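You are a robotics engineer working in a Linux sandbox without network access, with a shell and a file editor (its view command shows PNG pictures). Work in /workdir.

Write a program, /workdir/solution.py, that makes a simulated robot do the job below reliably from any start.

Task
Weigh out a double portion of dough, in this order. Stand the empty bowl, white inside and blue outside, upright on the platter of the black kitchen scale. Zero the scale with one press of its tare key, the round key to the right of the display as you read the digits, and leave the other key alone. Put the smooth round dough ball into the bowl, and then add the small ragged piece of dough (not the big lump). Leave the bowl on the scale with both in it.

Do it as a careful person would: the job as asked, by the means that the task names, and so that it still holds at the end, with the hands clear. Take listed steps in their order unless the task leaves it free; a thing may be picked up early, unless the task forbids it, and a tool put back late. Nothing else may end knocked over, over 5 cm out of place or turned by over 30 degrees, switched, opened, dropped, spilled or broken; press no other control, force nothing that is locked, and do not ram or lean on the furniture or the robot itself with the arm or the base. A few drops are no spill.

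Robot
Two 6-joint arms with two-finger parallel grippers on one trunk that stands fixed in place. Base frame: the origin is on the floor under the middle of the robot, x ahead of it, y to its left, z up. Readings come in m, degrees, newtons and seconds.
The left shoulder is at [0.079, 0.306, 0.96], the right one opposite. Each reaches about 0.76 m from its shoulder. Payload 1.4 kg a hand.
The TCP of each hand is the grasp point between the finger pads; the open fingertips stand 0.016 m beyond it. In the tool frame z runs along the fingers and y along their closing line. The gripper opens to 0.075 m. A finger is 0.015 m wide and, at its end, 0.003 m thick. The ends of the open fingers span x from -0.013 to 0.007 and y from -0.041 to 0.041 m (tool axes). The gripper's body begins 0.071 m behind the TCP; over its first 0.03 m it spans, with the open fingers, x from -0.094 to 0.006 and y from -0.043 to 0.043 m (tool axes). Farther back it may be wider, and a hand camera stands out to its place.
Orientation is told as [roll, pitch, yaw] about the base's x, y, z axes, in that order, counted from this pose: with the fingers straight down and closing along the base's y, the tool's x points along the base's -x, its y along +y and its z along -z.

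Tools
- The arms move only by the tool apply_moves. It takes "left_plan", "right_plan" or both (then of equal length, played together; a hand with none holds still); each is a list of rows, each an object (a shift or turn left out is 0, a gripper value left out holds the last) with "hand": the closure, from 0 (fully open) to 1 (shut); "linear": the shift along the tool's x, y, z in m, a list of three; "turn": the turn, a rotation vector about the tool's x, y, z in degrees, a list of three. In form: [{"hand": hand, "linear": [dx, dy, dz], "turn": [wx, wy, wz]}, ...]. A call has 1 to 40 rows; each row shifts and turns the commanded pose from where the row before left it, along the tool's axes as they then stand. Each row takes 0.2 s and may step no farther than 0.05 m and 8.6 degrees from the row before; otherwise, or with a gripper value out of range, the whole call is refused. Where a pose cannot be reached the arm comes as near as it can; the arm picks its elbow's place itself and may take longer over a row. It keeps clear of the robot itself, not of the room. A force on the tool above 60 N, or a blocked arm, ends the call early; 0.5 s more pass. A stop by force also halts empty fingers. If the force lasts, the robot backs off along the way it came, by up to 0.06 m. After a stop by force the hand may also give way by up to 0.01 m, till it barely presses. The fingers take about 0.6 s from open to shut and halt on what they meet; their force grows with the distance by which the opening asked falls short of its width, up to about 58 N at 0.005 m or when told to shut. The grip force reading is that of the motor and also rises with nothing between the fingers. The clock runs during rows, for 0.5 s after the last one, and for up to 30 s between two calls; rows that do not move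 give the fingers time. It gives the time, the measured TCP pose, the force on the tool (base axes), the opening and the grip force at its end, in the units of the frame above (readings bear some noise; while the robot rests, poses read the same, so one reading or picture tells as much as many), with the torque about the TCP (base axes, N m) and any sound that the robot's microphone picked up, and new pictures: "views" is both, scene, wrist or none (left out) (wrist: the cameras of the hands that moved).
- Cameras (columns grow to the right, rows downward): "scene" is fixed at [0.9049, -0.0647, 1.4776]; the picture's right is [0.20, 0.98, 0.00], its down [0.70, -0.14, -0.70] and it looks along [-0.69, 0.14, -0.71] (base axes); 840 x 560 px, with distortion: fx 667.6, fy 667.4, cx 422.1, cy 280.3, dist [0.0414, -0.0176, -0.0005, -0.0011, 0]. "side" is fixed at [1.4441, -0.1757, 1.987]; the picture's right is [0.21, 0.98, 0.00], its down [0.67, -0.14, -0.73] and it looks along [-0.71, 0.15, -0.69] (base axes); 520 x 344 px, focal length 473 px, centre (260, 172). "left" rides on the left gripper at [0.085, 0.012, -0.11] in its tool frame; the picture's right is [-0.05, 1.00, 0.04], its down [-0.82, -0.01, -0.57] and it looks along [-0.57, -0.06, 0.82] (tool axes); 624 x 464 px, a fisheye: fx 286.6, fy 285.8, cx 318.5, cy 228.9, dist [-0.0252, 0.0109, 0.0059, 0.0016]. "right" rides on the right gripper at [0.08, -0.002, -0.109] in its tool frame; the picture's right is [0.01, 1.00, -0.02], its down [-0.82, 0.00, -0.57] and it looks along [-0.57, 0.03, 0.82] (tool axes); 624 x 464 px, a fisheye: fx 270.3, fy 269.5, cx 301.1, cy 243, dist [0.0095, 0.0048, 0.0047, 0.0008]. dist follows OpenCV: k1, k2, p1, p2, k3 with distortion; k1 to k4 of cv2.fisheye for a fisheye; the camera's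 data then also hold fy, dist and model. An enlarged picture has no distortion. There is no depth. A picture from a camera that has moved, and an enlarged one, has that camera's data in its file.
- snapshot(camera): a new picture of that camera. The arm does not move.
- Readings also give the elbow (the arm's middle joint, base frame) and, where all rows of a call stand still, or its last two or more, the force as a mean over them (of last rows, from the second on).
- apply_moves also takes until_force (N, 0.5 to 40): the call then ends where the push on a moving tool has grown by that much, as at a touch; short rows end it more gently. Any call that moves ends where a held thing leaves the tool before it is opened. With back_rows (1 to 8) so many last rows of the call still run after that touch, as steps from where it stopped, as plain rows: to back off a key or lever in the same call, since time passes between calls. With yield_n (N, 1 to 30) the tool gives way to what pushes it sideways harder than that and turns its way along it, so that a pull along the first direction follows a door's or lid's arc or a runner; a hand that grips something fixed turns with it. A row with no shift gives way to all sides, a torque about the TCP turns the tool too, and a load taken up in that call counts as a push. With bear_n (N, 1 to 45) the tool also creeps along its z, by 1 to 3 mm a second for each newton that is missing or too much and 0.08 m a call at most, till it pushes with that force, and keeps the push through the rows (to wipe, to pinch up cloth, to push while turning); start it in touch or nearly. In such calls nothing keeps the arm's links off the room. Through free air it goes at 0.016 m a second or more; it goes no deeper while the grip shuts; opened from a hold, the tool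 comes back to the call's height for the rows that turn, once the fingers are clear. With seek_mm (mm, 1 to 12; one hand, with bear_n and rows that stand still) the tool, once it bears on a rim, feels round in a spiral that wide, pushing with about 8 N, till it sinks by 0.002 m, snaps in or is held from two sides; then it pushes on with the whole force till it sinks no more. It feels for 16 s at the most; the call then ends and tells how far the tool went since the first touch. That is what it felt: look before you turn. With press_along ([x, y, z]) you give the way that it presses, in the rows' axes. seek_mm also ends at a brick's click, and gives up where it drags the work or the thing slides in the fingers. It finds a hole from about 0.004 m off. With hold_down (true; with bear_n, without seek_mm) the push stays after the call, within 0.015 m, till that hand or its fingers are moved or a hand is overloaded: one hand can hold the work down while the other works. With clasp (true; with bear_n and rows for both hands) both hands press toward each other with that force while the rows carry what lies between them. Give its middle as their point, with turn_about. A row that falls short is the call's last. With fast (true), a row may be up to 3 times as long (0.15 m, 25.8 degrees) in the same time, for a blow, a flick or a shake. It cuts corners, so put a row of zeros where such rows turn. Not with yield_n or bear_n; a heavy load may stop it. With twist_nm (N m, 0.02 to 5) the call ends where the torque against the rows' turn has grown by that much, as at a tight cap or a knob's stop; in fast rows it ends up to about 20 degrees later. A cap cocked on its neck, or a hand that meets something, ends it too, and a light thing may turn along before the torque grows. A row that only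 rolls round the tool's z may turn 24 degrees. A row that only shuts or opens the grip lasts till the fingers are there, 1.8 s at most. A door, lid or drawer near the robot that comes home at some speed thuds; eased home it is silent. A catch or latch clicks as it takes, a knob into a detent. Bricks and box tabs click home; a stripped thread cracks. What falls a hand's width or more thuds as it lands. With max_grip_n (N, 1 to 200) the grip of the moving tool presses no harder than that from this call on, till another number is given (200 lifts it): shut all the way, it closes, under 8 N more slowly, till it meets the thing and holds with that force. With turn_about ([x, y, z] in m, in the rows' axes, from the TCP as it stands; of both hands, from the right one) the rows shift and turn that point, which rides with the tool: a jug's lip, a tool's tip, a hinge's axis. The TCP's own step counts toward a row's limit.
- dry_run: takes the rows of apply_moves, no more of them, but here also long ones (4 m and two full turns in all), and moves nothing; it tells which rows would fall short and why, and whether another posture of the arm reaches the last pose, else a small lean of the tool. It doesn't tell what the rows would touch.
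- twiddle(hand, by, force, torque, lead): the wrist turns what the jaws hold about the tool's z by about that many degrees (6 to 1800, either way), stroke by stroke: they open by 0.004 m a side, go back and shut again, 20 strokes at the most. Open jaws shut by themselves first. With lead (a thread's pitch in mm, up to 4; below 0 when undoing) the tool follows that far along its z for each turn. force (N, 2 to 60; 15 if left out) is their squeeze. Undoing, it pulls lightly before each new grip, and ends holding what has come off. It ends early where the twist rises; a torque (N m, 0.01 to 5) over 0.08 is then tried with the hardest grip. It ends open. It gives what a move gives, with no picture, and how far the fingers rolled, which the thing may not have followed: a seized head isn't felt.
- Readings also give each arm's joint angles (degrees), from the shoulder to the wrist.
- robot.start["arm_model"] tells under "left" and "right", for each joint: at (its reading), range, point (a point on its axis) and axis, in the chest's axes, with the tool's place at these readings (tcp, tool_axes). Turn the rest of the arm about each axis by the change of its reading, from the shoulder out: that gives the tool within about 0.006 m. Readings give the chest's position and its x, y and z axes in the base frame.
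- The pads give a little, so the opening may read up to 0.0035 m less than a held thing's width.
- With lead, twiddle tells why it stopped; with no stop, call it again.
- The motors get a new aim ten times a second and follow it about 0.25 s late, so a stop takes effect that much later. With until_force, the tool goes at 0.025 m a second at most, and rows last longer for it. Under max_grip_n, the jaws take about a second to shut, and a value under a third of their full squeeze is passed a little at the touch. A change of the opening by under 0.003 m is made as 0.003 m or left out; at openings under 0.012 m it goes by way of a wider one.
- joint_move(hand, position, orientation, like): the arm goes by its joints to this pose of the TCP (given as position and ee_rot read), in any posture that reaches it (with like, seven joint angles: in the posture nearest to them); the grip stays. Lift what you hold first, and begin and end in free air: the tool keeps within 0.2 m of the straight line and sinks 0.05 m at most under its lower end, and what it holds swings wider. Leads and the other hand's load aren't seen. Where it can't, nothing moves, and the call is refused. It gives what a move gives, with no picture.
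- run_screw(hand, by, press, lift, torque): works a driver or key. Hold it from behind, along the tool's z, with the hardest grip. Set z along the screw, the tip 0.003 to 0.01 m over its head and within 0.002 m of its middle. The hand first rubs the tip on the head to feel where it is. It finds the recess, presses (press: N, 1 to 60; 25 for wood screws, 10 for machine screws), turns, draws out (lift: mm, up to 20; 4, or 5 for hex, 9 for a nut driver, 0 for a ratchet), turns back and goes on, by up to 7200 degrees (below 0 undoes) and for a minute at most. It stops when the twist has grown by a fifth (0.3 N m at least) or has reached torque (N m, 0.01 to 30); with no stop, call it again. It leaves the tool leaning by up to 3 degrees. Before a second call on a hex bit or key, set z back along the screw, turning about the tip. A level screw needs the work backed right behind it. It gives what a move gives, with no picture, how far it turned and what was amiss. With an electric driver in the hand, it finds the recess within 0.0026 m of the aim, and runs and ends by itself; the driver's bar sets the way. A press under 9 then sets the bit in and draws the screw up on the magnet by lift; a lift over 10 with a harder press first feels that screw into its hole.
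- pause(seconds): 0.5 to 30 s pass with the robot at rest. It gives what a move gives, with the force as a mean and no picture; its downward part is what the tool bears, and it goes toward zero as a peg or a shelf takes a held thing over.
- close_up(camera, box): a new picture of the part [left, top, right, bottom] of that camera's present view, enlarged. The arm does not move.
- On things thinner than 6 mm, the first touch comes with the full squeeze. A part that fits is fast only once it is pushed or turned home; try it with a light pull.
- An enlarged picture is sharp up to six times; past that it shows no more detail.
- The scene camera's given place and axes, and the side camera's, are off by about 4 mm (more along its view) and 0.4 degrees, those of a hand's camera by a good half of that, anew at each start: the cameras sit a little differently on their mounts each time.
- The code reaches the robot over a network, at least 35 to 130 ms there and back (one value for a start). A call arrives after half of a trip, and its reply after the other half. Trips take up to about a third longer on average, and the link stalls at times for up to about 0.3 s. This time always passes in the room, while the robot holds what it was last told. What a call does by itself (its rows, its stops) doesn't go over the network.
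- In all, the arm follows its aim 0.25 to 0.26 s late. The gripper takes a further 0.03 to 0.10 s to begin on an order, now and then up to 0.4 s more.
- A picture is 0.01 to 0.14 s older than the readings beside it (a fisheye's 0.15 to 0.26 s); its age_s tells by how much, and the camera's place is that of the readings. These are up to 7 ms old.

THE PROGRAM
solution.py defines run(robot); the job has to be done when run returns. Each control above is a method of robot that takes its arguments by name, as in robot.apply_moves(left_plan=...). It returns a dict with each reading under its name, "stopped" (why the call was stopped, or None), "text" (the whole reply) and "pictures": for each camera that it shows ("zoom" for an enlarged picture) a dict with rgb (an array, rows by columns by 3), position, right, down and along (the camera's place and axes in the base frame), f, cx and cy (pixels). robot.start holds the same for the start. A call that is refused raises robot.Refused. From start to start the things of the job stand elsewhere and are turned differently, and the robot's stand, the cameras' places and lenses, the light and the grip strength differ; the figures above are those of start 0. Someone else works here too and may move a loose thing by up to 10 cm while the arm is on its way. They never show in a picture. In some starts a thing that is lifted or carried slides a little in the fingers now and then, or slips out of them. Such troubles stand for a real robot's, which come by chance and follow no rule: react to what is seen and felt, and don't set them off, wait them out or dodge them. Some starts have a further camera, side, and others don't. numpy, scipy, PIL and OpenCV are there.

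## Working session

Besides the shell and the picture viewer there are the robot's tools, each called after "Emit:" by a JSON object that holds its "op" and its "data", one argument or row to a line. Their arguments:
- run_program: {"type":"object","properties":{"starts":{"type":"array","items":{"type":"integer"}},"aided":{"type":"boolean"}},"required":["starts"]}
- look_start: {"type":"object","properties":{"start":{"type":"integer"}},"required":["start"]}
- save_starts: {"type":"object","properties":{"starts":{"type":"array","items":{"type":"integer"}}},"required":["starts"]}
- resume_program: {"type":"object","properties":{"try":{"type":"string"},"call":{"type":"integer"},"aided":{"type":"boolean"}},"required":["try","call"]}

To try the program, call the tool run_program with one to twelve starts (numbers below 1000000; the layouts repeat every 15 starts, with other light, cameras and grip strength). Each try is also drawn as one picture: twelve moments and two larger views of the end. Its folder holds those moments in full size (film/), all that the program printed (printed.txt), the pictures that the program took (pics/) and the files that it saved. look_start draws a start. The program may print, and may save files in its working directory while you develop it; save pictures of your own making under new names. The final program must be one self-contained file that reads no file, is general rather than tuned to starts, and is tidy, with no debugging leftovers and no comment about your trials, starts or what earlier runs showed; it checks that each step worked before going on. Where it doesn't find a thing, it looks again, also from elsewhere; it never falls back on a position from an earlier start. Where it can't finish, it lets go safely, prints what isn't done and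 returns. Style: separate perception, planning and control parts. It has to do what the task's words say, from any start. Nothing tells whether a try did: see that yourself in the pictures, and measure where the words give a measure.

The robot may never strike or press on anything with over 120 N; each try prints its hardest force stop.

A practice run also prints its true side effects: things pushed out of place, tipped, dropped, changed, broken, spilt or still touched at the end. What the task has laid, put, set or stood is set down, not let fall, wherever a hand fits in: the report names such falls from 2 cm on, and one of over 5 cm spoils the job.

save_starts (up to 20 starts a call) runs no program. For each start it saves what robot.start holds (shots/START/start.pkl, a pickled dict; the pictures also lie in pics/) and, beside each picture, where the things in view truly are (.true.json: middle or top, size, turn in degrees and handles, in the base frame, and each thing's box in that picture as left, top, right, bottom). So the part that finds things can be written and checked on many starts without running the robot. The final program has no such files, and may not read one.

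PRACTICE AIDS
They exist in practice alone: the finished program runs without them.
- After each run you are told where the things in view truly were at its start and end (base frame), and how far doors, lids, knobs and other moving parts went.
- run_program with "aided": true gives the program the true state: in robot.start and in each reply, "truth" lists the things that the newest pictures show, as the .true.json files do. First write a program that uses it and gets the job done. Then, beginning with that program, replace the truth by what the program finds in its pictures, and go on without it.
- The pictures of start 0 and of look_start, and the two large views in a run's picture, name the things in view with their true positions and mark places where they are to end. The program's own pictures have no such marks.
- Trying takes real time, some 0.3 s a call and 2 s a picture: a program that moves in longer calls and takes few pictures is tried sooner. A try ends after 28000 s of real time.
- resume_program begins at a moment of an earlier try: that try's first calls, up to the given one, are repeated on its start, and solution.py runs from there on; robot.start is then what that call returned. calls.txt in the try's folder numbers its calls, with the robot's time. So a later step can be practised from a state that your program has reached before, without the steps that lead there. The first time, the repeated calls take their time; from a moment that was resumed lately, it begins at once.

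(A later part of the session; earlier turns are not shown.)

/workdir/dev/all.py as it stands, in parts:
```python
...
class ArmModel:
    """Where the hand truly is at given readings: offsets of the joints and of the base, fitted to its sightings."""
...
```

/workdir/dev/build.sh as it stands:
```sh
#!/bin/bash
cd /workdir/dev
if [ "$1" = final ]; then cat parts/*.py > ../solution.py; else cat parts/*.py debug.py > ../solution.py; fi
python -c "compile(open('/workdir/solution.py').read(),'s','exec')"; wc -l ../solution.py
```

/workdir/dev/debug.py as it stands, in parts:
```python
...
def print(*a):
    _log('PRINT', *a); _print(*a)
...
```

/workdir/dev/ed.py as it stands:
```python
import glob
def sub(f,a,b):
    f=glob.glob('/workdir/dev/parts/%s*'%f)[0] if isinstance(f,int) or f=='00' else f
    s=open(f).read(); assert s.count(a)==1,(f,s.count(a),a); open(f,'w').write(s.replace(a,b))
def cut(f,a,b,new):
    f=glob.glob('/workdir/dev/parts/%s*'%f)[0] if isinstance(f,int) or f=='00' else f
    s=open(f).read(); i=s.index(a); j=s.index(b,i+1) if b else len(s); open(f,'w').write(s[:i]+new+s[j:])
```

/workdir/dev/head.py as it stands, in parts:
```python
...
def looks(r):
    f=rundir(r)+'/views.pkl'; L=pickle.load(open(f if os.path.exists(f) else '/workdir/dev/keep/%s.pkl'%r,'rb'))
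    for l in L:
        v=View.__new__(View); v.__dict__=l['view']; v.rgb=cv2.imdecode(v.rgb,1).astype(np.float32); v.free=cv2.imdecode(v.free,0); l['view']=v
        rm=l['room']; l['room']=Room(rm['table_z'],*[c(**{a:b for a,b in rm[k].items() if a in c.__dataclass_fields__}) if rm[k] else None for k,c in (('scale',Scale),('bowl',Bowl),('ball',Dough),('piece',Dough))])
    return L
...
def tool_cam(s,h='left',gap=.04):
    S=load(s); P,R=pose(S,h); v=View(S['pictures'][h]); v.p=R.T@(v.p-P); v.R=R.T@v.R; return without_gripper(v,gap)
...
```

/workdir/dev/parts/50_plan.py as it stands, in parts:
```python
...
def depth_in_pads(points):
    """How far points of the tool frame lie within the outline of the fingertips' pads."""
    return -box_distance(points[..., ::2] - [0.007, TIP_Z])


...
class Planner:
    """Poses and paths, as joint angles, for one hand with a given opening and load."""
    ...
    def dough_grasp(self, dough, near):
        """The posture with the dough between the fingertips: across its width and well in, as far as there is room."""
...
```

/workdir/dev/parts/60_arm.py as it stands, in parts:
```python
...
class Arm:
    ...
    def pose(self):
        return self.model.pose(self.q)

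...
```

```bash
cd /workdir/runs; for s in 122 126 119 91; do awk '/== press_key/{f=1} /== readings/{if(f)exit} f' 057_start$s/log.txt | grep "sink\|TEXT\|moved kit\|DRY\| key t" | awk '/ key tare/{k=$NF; next} {print $0, k}' | cut -c1-100 | tail -12; echo; done
```

```text
105.0 #86 sink 0.0 [286.5 136.8 759.9] [-1.0, 0.2, 4.1] 0.0015
106.0 #88 sink 3.4 [286.4 136.6 759.8] [-0.2, 2.3, 6.1] 0.0015
106.9 #90 sink 5.2 [286.8 137.2 759.6] [-2.6, 2.0, 13.4] 0.0015
107.8 #92 sink 7.1 [286.6 136.9 759.5] [-3.8, 2.5, 14.9] 0.0015
108.8 #94 sink 9.1 [286.6 136.8 759.5] [-4.4, 3.8, 15.7] 0.0015
109.7 #96 sink 11.0 [287.4 135.9 759.4] [-3.8, 4.9, 18.6] 0.0015
110.7 #98 sink 12.7 [288.4 134.4 759.1] [-4.1, 4.9, 20.6] 0.0015
111.8 #101 sink 14.8 [288.9 133.6 759.3] [-2.1, 4.2, 20.5] 0.0015
112.8 #104    truth moved kitchen scale [0.374, 0.086, 0.739] 0 0.0015
112.8 #104 sink 16.8 [292.8 129.3 759.3] [-2.6, 3.9, 20.0] 0.0015
113.9 #107 sink 18.7 [292.7 129.4 759.2] [-2.6, 4.3, 21.8] 0.0015
115.0 #110 sink 20.7 [292.6 129.5 759.2] [-3.5, 5.1, 23.5] 0.0015

101.0 #95 sink 8.1 [240.9 139.9 753.7] [-2.0, 0.4, 12.9] 0.0004
101.9 #98    TEXT ["left joints allow a turn about the tool's z of: [10.0, -10.0]", 'heard: click'] 
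101.9 #98 sink 9.9 [240.5 140.  753.5] [-0.9, 1.0, 12.6] 0.0009
102.8 #101    truth moved kitchen scale [0.339, 0.126, 0.732] 0 0.0008
102.8 #101 sink 11.7 [244.  137.3 753.3] [-1.0, 1.8, 13.7] 0.0008
103.7 #104 sink 13.4 [243.8 137.3 753. ] [-1.3, 2.4, 14.4] 0.0011
104.5 #107 sink 15.2 [245.3 136.5 752.8] [-1.6, 2.0, 14.1] 0.001
105.4 #110 sink 16.7 [245.6 136.4 752.3] [-1.2, 1.6, 16.7] 0.0015
106.4 #113 sink 18.6 [247.  136.1 752.2] [-1.5, 1.2, 17.2] 0.0014
107.2 #116 sink 20.5 [247.5 135.7 752.1] [-1.1, 1.5, 17.2] 0.0015
108.1 #119 sink 22.5 [247.2 135.6 752.1] [-1.9, 2.1, 18.7] 0.0015
110.2 #121    truth moved kitchen scale [0.347, 0.122, 0.732] 0 0.0015

 93.6 #85 sink 0.0 [241.7 201.9 748.5] [-2.0, 1.0, 6.3] 0.0015
 94.4 #87 sink 2.9 [241.6 201.4 748.3] [-1.5, 3.2, 10.3] 0.0015
 95.2 #89 sink 4.8 [241.2 201.3 748.2] [-3.8, 4.0, 13.3] 0.0015
 96.1 #91 sink 6.6 [241.6 199.  748. ] [-1.7, 6.0, 18.3] 0.0015
 97.0 #94 sink 8.2 [241.6 199.5 747.5] [-2.4, 5.0, 16.5] 0.0015
 97.8 #96 sink 9.9 [241.5 199.5 747.3] [-2.8, 5.7, 17.3] 0.0015
 98.6 #98    truth moved kitchen scale [0.319, 0.152, 0.727] 0 0.0015
 98.6 #98 sink 12.0 [241.9 196.7 747.3] [-2.6, 7.3, 21.1] 0.0015
 99.5 #101 sink 13.6 [242.5 194.9 747. ] [-2.0, 5.9, 19.2] 0.0015
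100.3 #104 sink 15.5 [242.3 195.1 746.9] [-2.8, 6.0, 21.7] 0.0015
101.2 #107 sink 17.3 [242.2 195.5 746.7] [-2.0, 5.8, 22.1] 0.0015
102.1 #110 sink 19.3 [242.1 195.9 746.7] [-2.1, 6.8, 24.3] 0.0015

 93.0 #81 sink 0.0 [259.8  32.6 758.7] [-0.3, 1.4, 3.4] 
 93.8 #83 sink 2.6 [259.8  32.6 758.6] [0.7, 2.2, 4.7] 
 94.7 #85 sink 4.4 [260.   32.8 758.4] [0.8, 1.0, 6.0] 
 95.5 #87 sink 6.2 [259.8  32.8 758.1] [-0.7, 3.0, 9.6] 
 96.4 #89 sink 8.0 [259.6  32.7 757.9] [-0.8, 2.8, 10.7] 0.0002
 97.2 #91 sink 9.3 [259.8  32.5 757.2] [-3.3, 4.0, 12.6] 0.0005
 98.0 #93    TEXT ["left joints allow a turn about the tool's z of: [40.0, -20.0]", 'heard: click'] 
 98.0 #93 sink 10.9 [259.8  32.5 756.8] [-1.0, 4.9, 12.8] 0.0008
 98.8 #95 sink 12.7 [259.9  32.5 756.6] [-1.9, 4.3, 14.5] 0.0009
 99.7 #97 sink 14.2 [260.1  32.7 756.1] [-2.6, 6.6, 17.3] 0.0013
100.5 #99 sink 16.0 [259.9  32.8 755.9] [-2.0, 5.5, 17.3] 0.0014
101.3 #101 sink 17.8 [260.   32.9 755.8] [-0.5, 5.4, 18.3] 0.0015
```

```bash
cd /workdir/dev; python - <<'E'
from ed import sub
sub(70,'hardest = arm.push + (','hardest = abs(arm.push) + (')
E
./build.sh; sed -n '/^def finger_points/,/def lookout/p' parts/50_plan.py
```

```text
1931 ../solution.py
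```

Emit:
{"op": "run_program", "data": {
  "starts": [3029,3044,3059,3074,3089,3104],
  "aided": true
}}

```text
start 3029: the program ran to its end; ended at 220 s after 172 calls; force stops 0; side effects: none; picture: runs/058_start3029/film.png
truly, at the start (base frame, m): cereal bowl middle [0.435, -0.041, 0.747], turned -70.0 degrees; scale platter top [0.33, 0.13, 0.74], turned -154.0 degrees; tare key middle [0.243, 0.203, 0.734], slid to -0.0 (shut 0.0, open 0.002); dough ball middle [0.136, 0.281, 0.725]; torn dough piece middle [0.215, 0.342, 0.72]; power key middle [0.328, 0.244, 0.734], slid to -0.0 (shut 0.0, open 0.002); kitchen scale middle [0.317, 0.157, 0.727], turned -154.0 degrees; dough lump middle [0.39, 0.561, 0.739]; dough tray middle [0.416, 0.542, 0.721], turned 130.0 degrees
truly, at the end (base frame, m): cereal bowl middle [0.332, 0.131, 0.774], turned -4.0 degrees; scale platter top [0.331, 0.13, 0.74], turned -154.0 degrees; tare key middle [0.243, 0.202, 0.734], slid to -0.0 (shut 0.0, open 0.002); dough ball middle [0.34, 0.133, 0.761]; torn dough piece middle [0.333, 0.104, 0.761]; power key middle [0.328, 0.243, 0.734], slid to -0.0 (shut 0.0, open 0.002); dough lump middle [0.39, 0.561, 0.739]; dough tray middle [0.416, 0.542, 0.721], turned 130.0 degrees; kitchen scale middle [0.318, 0.157, 0.727], turned -154.0 degrees
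truly, parts that move: tare key slides from 0 (shut) to 2 (open) mm: -0 at the start, -0 to 1.5 on the way, -0 at the end; power key slides from 0 (shut) to 2 (open) mm: -0 at the start, -0 to -0 on the way, -0 at the end
Done: the bowl stands on the zeroed scale with both portions of dough in it.

start 3044: the program ran to its end; ended at 219 s after 165 calls; force stops 0; side effects: none; picture: runs/058_start3044/film.png
truly, at the start (base frame, m): cereal bowl middle [0.435, -0.041, 0.747], turned -70.0 degrees; scale platter top [0.33, 0.13, 0.74], turned -154.0 degrees; tare key middle [0.243, 0.203, 0.734], slid to -0.0 (shut 0.0, open 0.002); dough ball middle [0.136, 0.281, 0.725]; torn dough piece middle [0.215, 0.342, 0.72]; power key middle [0.328, 0.244, 0.734], slid to -0.0 (shut 0.0, open 0.002); kitchen scale middle [0.317, 0.157, 0.727], turned -154.0 degrees; dough lump middle [0.39, 0.561, 0.739]; dough tray middle [0.416, 0.542, 0.721], turned 130.0 degrees
truly, at the end (base frame, m): cereal bowl middle [0.329, 0.135, 0.774], turned -73.0 degrees; scale platter top [0.33, 0.13, 0.74], turned -154.0 degrees; tare key middle [0.243, 0.203, 0.734], slid to -0.0 (shut 0.0, open 0.002); dough ball middle [0.34, 0.123, 0.76]; torn dough piece middle [0.311, 0.147, 0.757]; power key middle [0.328, 0.244, 0.734], slid to -0.0 (shut 0.0, open 0.002); dough lump middle [0.39, 0.561, 0.739]; dough tray middle [0.416, 0.542, 0.721], turned 130.0 degrees; kitchen scale middle [0.317, 0.157, 0.727], turned -154.0 degrees
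truly, parts that move: tare key slides from 0 (shut) to 2 (open) mm: -0 at the start, -0 to 1.5 on the way, -0 at the end; power key slides from 0 (shut) to 2 (open) mm: -0 at the start, -0 to -0 on the way, -0 at the end
Done: the bowl stands on the zeroed scale with both portions of dough in it.

start 3059: the program ran to its end; ended at 235 s after 172 calls; force stops 0; side effects: none; picture: runs/058_start3059/film.png
truly, at the start (base frame, m): cereal bowl middle [0.435, -0.041, 0.747], turned -70.0 degrees; scale platter top [0.33, 0.13, 0.74], turned -154.0 degrees; tare key middle [0.243, 0.203, 0.734], slid to -0.0 (shut 0.0, open 0.002); dough ball middle [0.136, 0.281, 0.725]; torn dough piece middle [0.215, 0.342, 0.72]; power key middle [0.328, 0.244, 0.734], slid to -0.0 (shut 0.0, open 0.002); dough lump middle [0.39, 0.561, 0.739]; kitchen scale middle [0.317, 0.157, 0.727], turned -154.0 degrees; dough tray middle [0.416, 0.542, 0.721], turned 130.0 degrees
truly, at the end (base frame, m): cereal bowl middle [0.332, 0.131, 0.774], turned -84.0 degrees; scale platter top [0.33, 0.13, 0.74], turned -154.0 degrees; tare key middle [0.243, 0.203, 0.734], slid to -0.0 (shut 0.0, open 0.002); dough ball middle [0.34, 0.134, 0.761]; torn dough piece middle [0.31, 0.112, 0.763]; power key middle [0.328, 0.244, 0.734], slid to -0.0 (shut 0.0, open 0.002); dough lump middle [0.39, 0.561, 0.739]; dough tray middle [0.416, 0.542, 0.721], turned 130.0 degrees; kitchen scale middle [0.317, 0.157, 0.727], turned -154.0 degrees
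truly, parts that move: tare key slides from 0 (shut) to 2 (open) mm: -0 at the start, -0 to 1.5 on the way, -0 at the end; power key slides from 0 (shut) to 2 (open) mm: -0 at the start, -0 to -0 on the way, -0 at the end
Done: the bowl stands on the zeroed scale with both portions of dough in it.

start 3074: the program ran to its end; ended at 220 s after 160 calls; force stops 0; side effects: none; picture: runs/058_start3074/film.png
truly, at the start (base frame, m): cereal bowl middle [0.435, -0.041, 0.747], turned -70.0 degrees; scale platter top [0.33, 0.13, 0.74], turned -154.0 degrees; tare key middle [0.243, 0.203, 0.734], slid to -0.0 (shut 0.0, open 0.002); dough ball middle [0.136, 0.281, 0.725]; torn dough piece middle [0.215, 0.342, 0.72]; dough lump middle [0.39, 0.561, 0.739]; power key middle [0.328, 0.244, 0.734], slid to -0.0 (shut 0.0, open 0.002); dough tray middle [0.416, 0.542, 0.721], turned 130.0 degrees; kitchen scale middle [0.317, 0.157, 0.727], turned -154.0 degrees
truly, at the end (base frame, m): cereal bowl middle [0.331, 0.126, 0.774], turned -10.0 degrees; scale platter top [0.33, 0.13, 0.74], turned -154.0 degrees; tare key middle [0.243, 0.203, 0.734], slid to -0.0 (shut 0.0, open 0.002); dough ball middle [0.338, 0.126, 0.761]; torn dough piece middle [0.312, 0.104, 0.763]; power key middle [0.328, 0.244, 0.734], slid to -0.0 (shut 0.0, open 0.002); dough lump middle [0.39, 0.561, 0.739]; dough tray middle [0.416, 0.542, 0.721], turned 130.0 degrees; kitchen scale middle [0.317, 0.157, 0.727], turned -154.0 degrees
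truly, parts that move: tare key slides from 0 (shut) to 2 (open) mm: -0 at the start, -0 to 1.5 on the way, -0 at the end; power key slides from 0 (shut) to 2 (open) mm: -0 at the start, -0 to -0 on the way, -0 at the end
Done: the bowl stands on the zeroed scale with both portions of dough in it.

start 3089: the program ran to its end; ended at 256 s after 170 calls; force stops 0; side effects: none; picture: runs/058_start3089/film.png
truly, at the start (base frame, m): cereal bowl middle [0.435, -0.041, 0.747], turned -70.0 degrees; scale platter top [0.33, 0.13, 0.74], turned -154.0 degrees; tare key middle [0.243, 0.203, 0.734], slid to -0.0 (shut 0.0, open 0.002); dough ball middle [0.136, 0.281, 0.725]; torn dough piece middle [0.215, 0.342, 0.72]; power key middle [0.328, 0.244, 0.734], slid to -0.0 (shut 0.0, open 0.002); kitchen scale middle [0.317, 0.157, 0.727], turned -154.0 degrees; dough lump middle [0.39, 0.561, 0.739]; dough tray middle [0.416, 0.542, 0.721], turned 130.0 degrees
truly, at the end (base frame, m): cereal bowl middle [0.334, 0.131, 0.774], turned -53.0 degrees; scale platter top [0.33, 0.13, 0.74], turned -154.0 degrees; tare key middle [0.243, 0.203, 0.734], slid to -0.0 (shut 0.0, open 0.002); dough ball middle [0.349, 0.135, 0.762]; torn dough piece middle [0.322, 0.118, 0.757]; power key middle [0.328, 0.244, 0.734], slid to -0.0 (shut 0.0, open 0.002); dough lump middle [0.39, 0.561, 0.739]; dough tray middle [0.416, 0.542, 0.721], turned 130.0 degrees; kitchen scale middle [0.317, 0.157, 0.727], turned -154.0 degrees
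truly, parts that move: tare key slides from 0 (shut) to 2 (open) mm: -0 at the start, -0 to 1.5 on the way, -0 at the end; power key slides from 0 (shut) to 2 (open) mm: -0 at the start, -0 to -0 on the way, -0 at the end
Done: the bowl stands on the zeroed scale with both portions of dough in it.

start 3104: the program ran to its end; ended at 237 s after 179 calls; force stops 0; side effects: none; picture: runs/058_start3104/film.png
truly, at the start (base frame, m): cereal bowl middle [0.435, -0.041, 0.747], turned -70.0 degrees; scale platter top [0.33, 0.13, 0.74], turned -154.0 degrees; tare key middle [0.243, 0.203, 0.734], slid to -0.0 (shut 0.0, open 0.002); dough ball middle [0.136, 0.281, 0.725]; torn dough piece middle [0.215, 0.342, 0.72]; power key middle [0.328, 0.244, 0.734], slid to -0.0 (shut 0.0, open 0.002); kitchen scale middle [0.317, 0.157, 0.727], turned -154.0 degrees; dough lump middle [0.39, 0.561, 0.739]; dough tray middle [0.416, 0.542, 0.721], turned 130.0 degrees
truly, at the end (base frame, m): cereal bowl middle [0.33, 0.133, 0.774], turned -83.0 degrees; scale platter top [0.33, 0.13, 0.74], turned -154.0 degrees; tare key middle [0.243, 0.203, 0.734], slid to -0.0 (shut 0.0, open 0.002); dough ball middle [0.337, 0.134, 0.761]; torn dough piece middle [0.308, 0.113, 0.761]; power key middle [0.328, 0.244, 0.734], slid to -0.0 (shut 0.0, open 0.002); dough lump middle [0.39, 0.561, 0.739]; dough tray middle [0.416, 0.542, 0.721], turned 130.0 degrees; kitchen scale middle [0.317, 0.157, 0.727], turned -154.0 degrees
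truly, parts that move: tare key slides from 0 (shut) to 2 (open) mm: -0 at the start, -0 to 1.5 on the way, -0 at the end; power key slides from 0 (shut) to 2 (open) mm: -0 at the start, -0 to -0 on the way, -0 at the end
Done: the bowl stands on the zeroed scale with both portions of dough in it.
```

```bash
cd /workdir/dev; cat t_k2.py; sed -n '/^class Planner/,/def lookout/p' parts/50_plan.py; ls ../runs/049_start119/pics | grep png | tr '\n' ' '; grep -h "plan take the dough ball\|find ball hand" ../runs/058*/log.txt | cut -c1-170 | head -24
```

```text
from head import *
from multiprocessing import Pool
def one(d):
    try: LL=looks(d)
    except Exception as e: return ''
    L=[l for l in LL if l['step']=='press_key']
    if not L: return ''
    l=L[0]; cam=tool_cam(0,gap=0); cam.p,cam.R=l['cam']; m=ArmModel(1); m.offsets=l['offsets']; room=l['room']; s='%s L%d'%(d,int(d.split('start')[1])%15)
    pl=Planner(m,cam,replace(room,bowl=replace(room.bowl,rim=room.bowl.rim+.008*UP)),np.array([.3,-.4,1]),1e-4)
    def ypr(q): return Rotation.from_matrix(m.pose(q)[1]@FINGERS_DOWN).as_euler('ZYX',degrees=True).round().astype(int).tolist()
    try: q=pl.key_press(room.scale.tare_key+.006*UP,l['q']); s+=' key %s %s'%(ypr(q),(pl.clearances(q)*1e3).round().astype(int).tolist())
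    except NoRoom: s+=' NOROOM'
    L=[l for l in LL if l['step']=='pinch_dough']
    if L:
        l=L[0]; m.offsets=l['offsets']; room=l['room']; pl=Planner(m,cam,room,np.array([.3,-.4,1]),.041)
        try: q=pl.dough_grasp(room.ball,l['q']); p,R=m.pose(q); s+=' ball %s %.1f'%(ypr(q),depth_in_pads((room.ball.grip_point-p)@R)*1e3)
        except NoRoom: s+=' NOROOM'
    return s
D=sorted({os.path.basename(d).replace('.pkl','') for d in glob.glob('/workdir/runs/0[234]*')+glob.glob('keep/02[49]_start*')})
D=[d for d in D if (int(d.split('start')[1])%15==0 and d>'024') or d[:3]=='045' or d in ('029_start74','029_start59','040_start3014','029_start48','040_start3011','040_start3012')]
if __name__=='__main__':
    for s in Pool(2).map(one,D):
        if s: print(s)
class Planner:
    """Poses and paths, as joint angles, for one hand with a given opening and load."""

    def __init__(self, model, camera, room, other_hand, gap, load=None):
        self.model, self.camera, self.room, self.other_hand, self.gap = model, camera, room, other_hand, gap
        self.shape = hand_shape(gap, camera)
        self.body = np.flatnonzero(self.shape[:, 2] < -0.04)
        self.guarded = self.shape[:, 3] + np.where(self.shape[:, 0] < 0.02, GUARD_MARGIN, GUARD_MARGIN / 3)
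        self.laden = load is not None
        if self.laden:
            self.shape = np.r_[self.shape, load]

    def clearances(self, q):
        """How much room is left, in m: to the table, the robot, each thing and the joints' limits."""
        def placed(pose, count=None):
            return pose[0][..., None, :] + self.shape[:count, :3] @ np.swapaxes(pose[1], -1, -2)

        kinematics = self.model.kinematics
        p, R = self.model.pose(q)
        side_motor = p - R @ kinematics.WRIST_TO_TCP + R @ rot(2, -q[..., 5]) @ [-0.06, 0, 0]
        points = np.concatenate([placed((p, R)), side_motor[..., None, :]], -2)
        radii = np.r_[self.shape[:, 3], 0.042]
        on_robot = points - self.model.offsets[6:9]
        posts = np.min([post_distance(on_robot, np.array(foot), radius)
                        for foot, radius in (*ROBOT_POSTS, (self.other_hand, 0.1))], 0)
        height = points[..., 2] - self.room.table_z
        as_read = beam_distance(placed(kinematics.forward(q), len(self.guarded))) - self.guarded
        found = [(d - radii).min(-1) for d in (height, beam_distance(on_robot), posts, *self.room.distances(points))]
        if self.room.scale:  # the fingers' heels are placed less surely than their tips
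            to_scale = scale_distance(points[..., self.body, :], self.room.scale) - radii[self.body]
            found.append(to_scale.min(-1) - 0.006)
        found += [2 * as_read.min(-1), (height - radii)[..., self.body].min(-1), 0.15 * self.model.margin(q) - 0.004]
        return np.stack(found, -1)

    def strain(self, q, touch=1):
        """A cost that grows as room runs out, with a step where none is left."""
        room = self.clearances(q)
        return (np.exp(-np.maximum(room, 0) / 0.009) + (room < 0) * (touch - 400 * room)).sum(-1)

    def best(self, poses, low, high, near, what, touch=1):
        """The easiest posture of a family of poses, favouring those like near.

        poses maps arrays of parameters, each between low and high, to places, orientations and costs."""
        random = np.random.default_rng(0)
        span = np.subtract(high, low)
        tried = low + span * random.random((6000, len(span)))
        for spread in (0.1, 0.08, 0.06, 0.04, 0.03, 0.02, 0.015, 0.008, 0.0):
            p, R, cost = poses(*tried.T)
            q = self.model.joints(p, R)
            margin = self.model.margin(q)
            cost = (cost + 0.02 * (q[:, 4:] ** 2).sum(-1) + 0.1 * norm(q - near)
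                    + 2 * np.maximum(0.25 - margin, 0) + 60 * np.maximum(-margin, 0))
            likely = np.argsort(cost)[:1600]
            cost = cost[likely] + np.concatenate([self.strain(part, touch) for part in np.array_split(q[likely], 8)])
            fittest = likely[np.argsort(cost)[:12]]
            varied = tried[fittest].repeat(16, 0) + spread * span * random.normal(size=(12 * 16, len(span)))
            tried = np.r_[tried[fittest], np.clip(varied, low, high)]
        if self.clearances(q[fittest[0]]).min() >= 0 and cost.min() < 20:
            return q[fittest[0]]
        if touch == 1:  # a less easy posture may still fit
            return self.best(poses, low, high, near, what, touch=10)
        raise NoRoom(f"there is no room for the hand to {what}")

    def hidden(self, p, R, targets):
        """The share of these points that the camera doesn't have in plain view, for each pose."""
        way = np.reshape(targets, (-1, 3)) - p[:, None]
        uv = self.camera.project(way @ R)
        framed = (np.abs(uv - self.camera.size / 2) < self.camera.size / 2 - 30).all(-1)
        column, row = np.moveaxis(np.where(framed[..., None], uv, 0).astype(int), -1, 0)
        eye = p + R @ self.camera.p
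        sight = np.linspace(way + p[:, None], eye[:, None], 24)[2:]
        hiding = [beam_distance(sight) - 0.006] + Room(0.0, bowl=self.room.bowl).distances(sight)
        return 1 - (framed & (self.camera.free[row, column] > 0) & (np.min(hiding, (0, 1)) > 0.004)).mean(-1)

    def shifted(self, q, length, rises=(0, 15, 30, 45, 60, 75, 87)):
        """Postures with the hand shifted this far from q, in all directions that rise by so many degrees."""
        p, R = self.model.pose(q)
        yaw, rise = combinations(np.radians(range(0, 360, 30)), np.radians(rises))
        return self.model.joints(p + length * (heading(yaw) * np.cos(rise)[:, None] + np.sin(rise)[:, None] * UP), R)

    def roomiest(self, q, ends):
        """Of postures near q, the one with the most room on the way there; of equals, the higher one."""
        ways = unit(self.model.pose(ends)[0] - self.model.pose(q)[0])
        cost = np.mean([self.strain(on_way) for on_way in np.linspace(q, ends, 4)[1:]], 0)
        return ends[np.argmin(cost - 0.15 * ways[:, 2] - 0.02 * ways[:, 0] + 0.1 * norm(ends - q))]

    def step_out(self, q, length):
        """The posture with the hand shifted this far from q, toward open space."""
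        return self.roomiest(q, self.shifted(q, length))

    def clear(self, start, end):
        """Whether the straight way between two postures keeps its distance, the more so away from its ends."""
        length = norm(self.model.pose(end)[0] - self.model.pose(start)[0]) + 0.1 * np.abs(end - start)[3:].max()
        along = np.linspace(0, 1, int(length / 0.012) + 3)[:, None]
        room = self.clearances(start + along * (end - start))
        wanted = np.minimum(room[0] + 0.25 * length * along, room[-1] + 0.25 * length * (1 - along))
        wanted[:, -1] = room[:, -1]
        return bool((room > np.minimum(wanted, 0.028) - np.clip(0.2 * wanted, 0.002, 0.004)).all())

    def route(self, start, end):
        """Postures that lead from start to end; both ends work toward open space till they can be joined."""
        head, tail = [start], [end]
        pairs = [(0, 0)]
        wrist_turns = 0.1 * np.r_[np.eye(7, 6)[3:], -np.eye(6)[3:]]
        for _ in range(24):
            for i, j in pairs:
                if self.clear(head[i], tail[j]):
                    return head[1:i + 1] + tail[j::-1]
            tips = np.array([head[-1], tail[-1]])
            cramped = np.exp(-self.clearances(tips) / 0.015).sum(-1) - 4 * self.model.pose(tips)[0][:, 2]
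            side = head if cramped[0] - 0.05 * len(head) > cramped[1] - 0.05 * len(tail) else tail
            ends = self.shifted(side[-1], 0.03)
            if len(side) > 1:
                ends = (ends[:, None] + wrist_turns).reshape(-1, 6)
                new = norm(ends[:, None] - side).min(1) >= 0.9 * norm(ends - side[-1])
                ends = ends[new] if new.any() else ends
            side.append(self.roomiest(side[-1], ends))
            pairs = ([(len(head) - 1, j) for j in range(len(tail))] if side is head
                     else [(i, len(tail) - 1) for i in range(len(head))])
        raise Trouble("there is no clear way for the hand")

    def lookout(self, targets, near, distance, tried=()):
000_left.png 000_right.png 000_scene.png 000_side.png 001_left.png 006_scene.png 007_scene.png 012_left.png 018_left.png 031_left.png 043_left.png 064_left.png 068_left.png 073_left.png 088_left.png 093_left.png 097_scene.png 098_scene.png 099_scene.png 103_left.png 107_left.png 108_scene.png 128_left.png 132_left.png 133_scene.png 156_left.png 160_left.png 171_left.png 175_left.png 179_left.png 180_scene.png 201_left.png 205_left.png 216_left.png 104.8 #99 find ball hand [136.1 283.2 723.9] err [ 0.1  2.2 -1.1] score 1.94 cpu 0.4
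104.8 #99 plan take the dough ball [ -1  45 136  36   1 -12] ypr [19 37  8] clear [ 4  3 14 19 40 60  7  2 13  2  5 97] cpu 0.9
113.1 #106 find ball hand NONE cpu 0.1
113.1 #107 plan take the dough ball [  0  44 137  36   2 -10] ypr [18 37  6] clear [ 6  5 12 20 43 63  7  2 14  2  8 95] cpu 0.9
133.5 #122 find ball hand NONE cpu 0.4
102.9 #87 find ball hand [136.2 284.  724. ] err [ 0.2  3.  -1. ] score 1.92 cpu 0.4
102.9 #87 plan take the dough ball [  0  44 138  35   2 -12] ypr [20 36  6] clear [ 6  4 11 20 45 59  6  3 14  2 10 93] cpu 0.9
111.0 #92 find ball hand NONE cpu 0.1
111.0 #93 plan take the dough ball [  0  45 137  35   2 -12] ypr [20 37  7] clear [ 7  4 12 19 44 59  6  2 13  2  9 93] cpu 0.9
132.7 #112 find ball hand NONE cpu 0.4
116.2 #96 find ball hand [138.7 287.3 728.2] err [2.7 6.3 3.2] score 1.93 cpu 0.4
116.2 #96 plan take the dough ball [  2  43 138  34   3  -9] ypr [18 35  4] clear [ 4  5 10 20 50 69  7  2 14  5 10 90] cpu 0.9
122.8 #99 find ball hand NONE cpu 0.1
122.8 #100 plan take the dough ball [  1  43 139  34   3  -9] ypr [17 35  3] clear [ 5  3 10 19 50 69  7  2 13  4 11 91] cpu 0.9
144.4 #117 find ball hand NONE cpu 0.4
102.4 #89 find ball hand [133.3 284.2 726.7] err [-2.7  3.2  1.7] score 1.94 cpu 0.4
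102.4 #89 plan take the dough ball [ -2  45 137  35   0 -15] ypr [22 35 11] clear [ 3  5  9 22 41 58  7  4 16  6  6 94] cpu 0.9
110.2 #92 find ball hand NONE cpu 0.0
110.2 #93 plan take the dough ball [ -4  45 136  36  -1 -14] ypr [19 36 11] clear [ 4  5  9 16 34 49  6  6 10  8  6 96] cpu 0.9
131.8 #108 find ball hand NONE cpu 0.4
128.8 #91 find ball hand [134. 282. 725.] err [-2.  1. -0.] score 1.92 cpu 0.4
128.8 #91 plan take the dough ball [  0  45 137  36   2 -12] ypr [20 37  8] clear [ 6  4  8 22 44 62  7  3 16  4  7 96] cpu 0.9
136.5 #94 find ball hand NONE cpu 0.1
136.5 #95 plan take the dough ball [ -1  45 137  36   1 -13] ypr [21 37  9] clear [ 4  4 11 20 40 58  7  3 14  2  5 97] cpu 0.9
```

```bash
cd /workdir/dev; cat head.py | head -30; cat > t_b3.py <<'E'
from head import *
from multiprocessing import Pool
def one(d):
    LL=looks(d); l=[l for l in LL if l['step']=='pinch_dough'][0]
    i=[k for k,x in enumerate(LL) if x is l][0]; lo=LL[i-1]
    cam=tool_cam(0,gap=0); cam.p,cam.R=l['cam']; m=ArmModel(1); m.offsets=lo['offsets']; room=l['room']; s=d
    rng=np.random.default_rng(1)
    for k in range(14):
        dx=rng.normal(size=3)*[.003,.003,0]
        b=replace(room.ball,middle=room.ball.middle+dx)
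        pl=Planner(m,cam,replace(room,ball=b),np.array([.3,-.4,1]),.041)
        try: q=pl.dough_grasp(b,lo['q']); p,R=m.pose(q); s+=' %.0f:%.0f'%(dx[0]*1e3,depth_in_pads((b.grip_point-p)@R)*1e3)
        except NoRoom: s+=' %.0f:NOROOM'%(dx[0]*1e3)
    return s
D=sorted(os.path.basename(d) for d in glob.glob('/workdir/runs/058*')+glob.glob('/workdir/runs/05[67]_start119'))
if __name__=='__main__':
    for s in Pool(2).map(one,D): print(s)
E
python t_b3.py; python -c "
from PIL import Image
W=Image.new('RGB',(624*2,464))
for i,k in enumerate(['093','103']): W.paste(Image.open('/workdir/runs/049_start119/pics/%s_left.png'%k),(624*i,0))
W.save('/workdir/view/a.png')"
```

```text
import glob,sys
exec(compile(''.join(open(f).read() for f in sorted(glob.glob('/workdir/dev/parts/*.py'))),'/workdir/dev/all.py','exec'))
open('/workdir/dev/all.py','w').write(''.join(open(f).read() for f in sorted(glob.glob('/workdir/dev/parts/*.py'))))
cv2.setNumThreads(1)
from core0 import pose, Kin
from util import *
np.set_printoptions(suppress=True,linewidth=200,precision=4)
def mask_hand(v,P,R,gap):
    for s in (-1,1):
        g=gap/2
        pts=np.array([[x,s*(g+t),z] for x,z,T in [(.007,.016,.003),(-.005,.016,.003),(.007,-.062,.028),(-.09,-.062,.028),(-.09,-.05,.028),(.007,-.05,.028)] for t in (0,T)])
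        pts=np.concatenate([pts[:,None]*(1-t)+pts[None]*t for t in (0,.25,.5)]).reshape(-1,3)
        uv=v.project(P+pts@R.T); uv=uv[uv[:,0]>-5000]
        cv2.fillConvexPoly(v.free,cv2.convexHull(uv.astype(np.int32)),0)
    pts=np.array([[x,y,z] for x in (-.094,.006) for y in (-.06,.06) for z in (-.058,-.085,-.13)])
    uv=v.project(P+pts@R.T); uv=uv[uv[:,0]>-5000]
    cv2.fillConvexPoly(v.free,cv2.convexHull(uv.astype(np.int32)),0)
    v.free=cv2.erode(v.free,disc(8))
SUR={**pickle.load(open('/workdir/dev/sur0.pkl','rb')),**pickle.load(open('/workdir/dev/sur1.pkl','rb'))}
def views(s):
    S=load(s); z,dr,p,R=SUR[s]
    a=View(S['pictures']['scene']); a.shift(dr[:6])
    v=View(S['pictures']['left']); mask_hand(v,*pose(S,'left'),.075); v.p,v.R=p,R
    return z,a,v
def rundir(r): return sorted(glob.glob(f'/workdir/runs/*_start{r}'))[-1] if isinstance(r,int) else '/workdir/runs/'+r
def looks(r):
    f=rundir(r)+'/views.pkl'; L=pickle.load(open(f if os.path.exists(f) else '/workdir/dev/keep/%s.pkl'%r,'rb'))
    for l in L:
        v=View.__new__(View); v.__dict__=l['view']; v.rgb=cv2.imdecode(v.rgb,1).astype(np.float32); v.free=cv2.imdecode(v.free,0); l['view']=v
        rm=l['room']; l['room']=Room(rm['table_z'],*[c(**{a:b for a,b in rm[k].items() if a in c.__dataclass_fields__}) if rm[k] else None for k,c in (('scale',Scale),('bowl',Bowl),('ball',Dough),('piece',Dough))])
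056_start119 1:4 -4:4 -2:4 1:4 -2:4 2:4 -2:4 -1:4 -8:4 -1:4 6:4 6:4 -2:4 0:4
057_start119 1:4 -4:3 -2:4 1:3 -2:4 2:4 -2:4 -1:4 -8:4 -1:4 6:4 6:4 -2:4 0:4
058_start3029 1:4 -4:4 -2:4 1:4 -2:4 2:4 -2:3 -1:3 -8:1 -1:4 6:4 6:4 -2:3 0:4
058_start3044 1:4 -4:4 -2:3 1:4 -2:3 2:4 -2:3 -1:4 -8:1 -1:3 6:4 6:4 -2:3 0:4
058_start3059 1:4 -4:4 -2:4 1:4 -2:4 2:4 -2:4 -1:5 -8:4 -1:6 6:5 6:5 -2:4 0:4
058_start3074 1:4 -4:4 -2:4 1:4 -2:4 2:4 -2:4 -1:4 -8:3 -1:4 6:4 6:4 -2:4 0:4
058_start3089 1:4 -4:4 -2:3 1:4 -2:3 2:4 -2:3 -1:4 -8:1 -1:4 6:4 6:4 -2:3 0:3
058_start3104 1:3 -4:1 -2:2 1:3 -2:2 2:3 -2:1 -1:2 -8:-1 -1:3 6:4 6:4 -2:2 0:4
```

View /workdir/view/a.png

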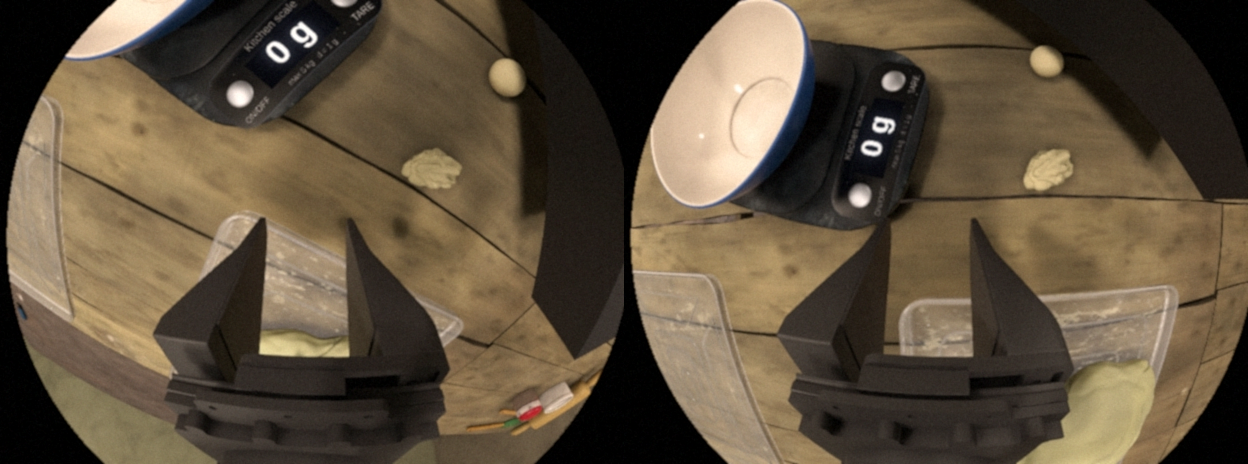

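```bash
cd /workdir/dev; ./build.sh final; awk 'length>120' ../solution.py; cp ../solution.py good6.py; grep -n -i "truth\|pickle\|open(\|debug\|todo\|imwrite\|\.save" ../solution.py; python -m pyflakes ../solution.py 2>&1 | head; grep -n "print(" ../solution.py; diff good5.py good6.py
```

```text
1847 ../solution.py
python3.13: No module named pyflakes
1825:                print(f"Trouble: {trouble}.")
1844:            print("Not done: " + "; ".join(name for name, _ in steps[done:]) + ".")
1847:    print("Done: the bowl stands on the zeroed scale with both portions of dough in it.")
45c45
< KEY_HOVER, KEY_TRAVEL = 0.006, 0.002
---
> KEY_HOVER, KEY_TRAVEL, KEY_N, STIFF_KEY_N = 0.006, 0.002, 20, 42
1203a1204
>         self.push = reply[f"{self.name}_force"][2]
1352,1353c1353,1358
<             before = self.pose[0][2]
<             self.play([aim + way * sunk / 0.01], [0.005])
---
>             before, astray = self.pose[0][2], (self.pose[0] - p) * [1, 1, 0]
>             aim = aim + way * step / 0.01
>             if norm(astray) > 0.0025:  # pressing down, the soft arm also pushes aside
>                 held_back = aim + self.model.joints(p - step * unit(astray), R) - start
>                 aim = held_back if self.allowed([held_back]) else aim
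>             self.play([aim], [0.005])
1699a1705,1706
>         bottom = arm.pose[0] - (KEY_HOVER + KEY_TRAVEL) * UP
>         hardest = abs(arm.push) + (STIFF_KEY_N if "key" in self.handled else KEY_N)
1701,1703c1708,1710
<         below_key = arm.pose[0][2] - KEY_HOVER - KEY_TRAVEL - 0.009
<         for pressed in arm.sink(0.05, 0.002):
<             if self.clicked or pressed > 0.03 or arm.pose[0][2] < below_key:
---
>         for _ in arm.sink(0.05, 0.002):
>             off = arm.pose[0] - bottom
>             if self.clicked or arm.push > hardest or off[2] < -0.009 or norm(off[:2]) > 0.02:
```

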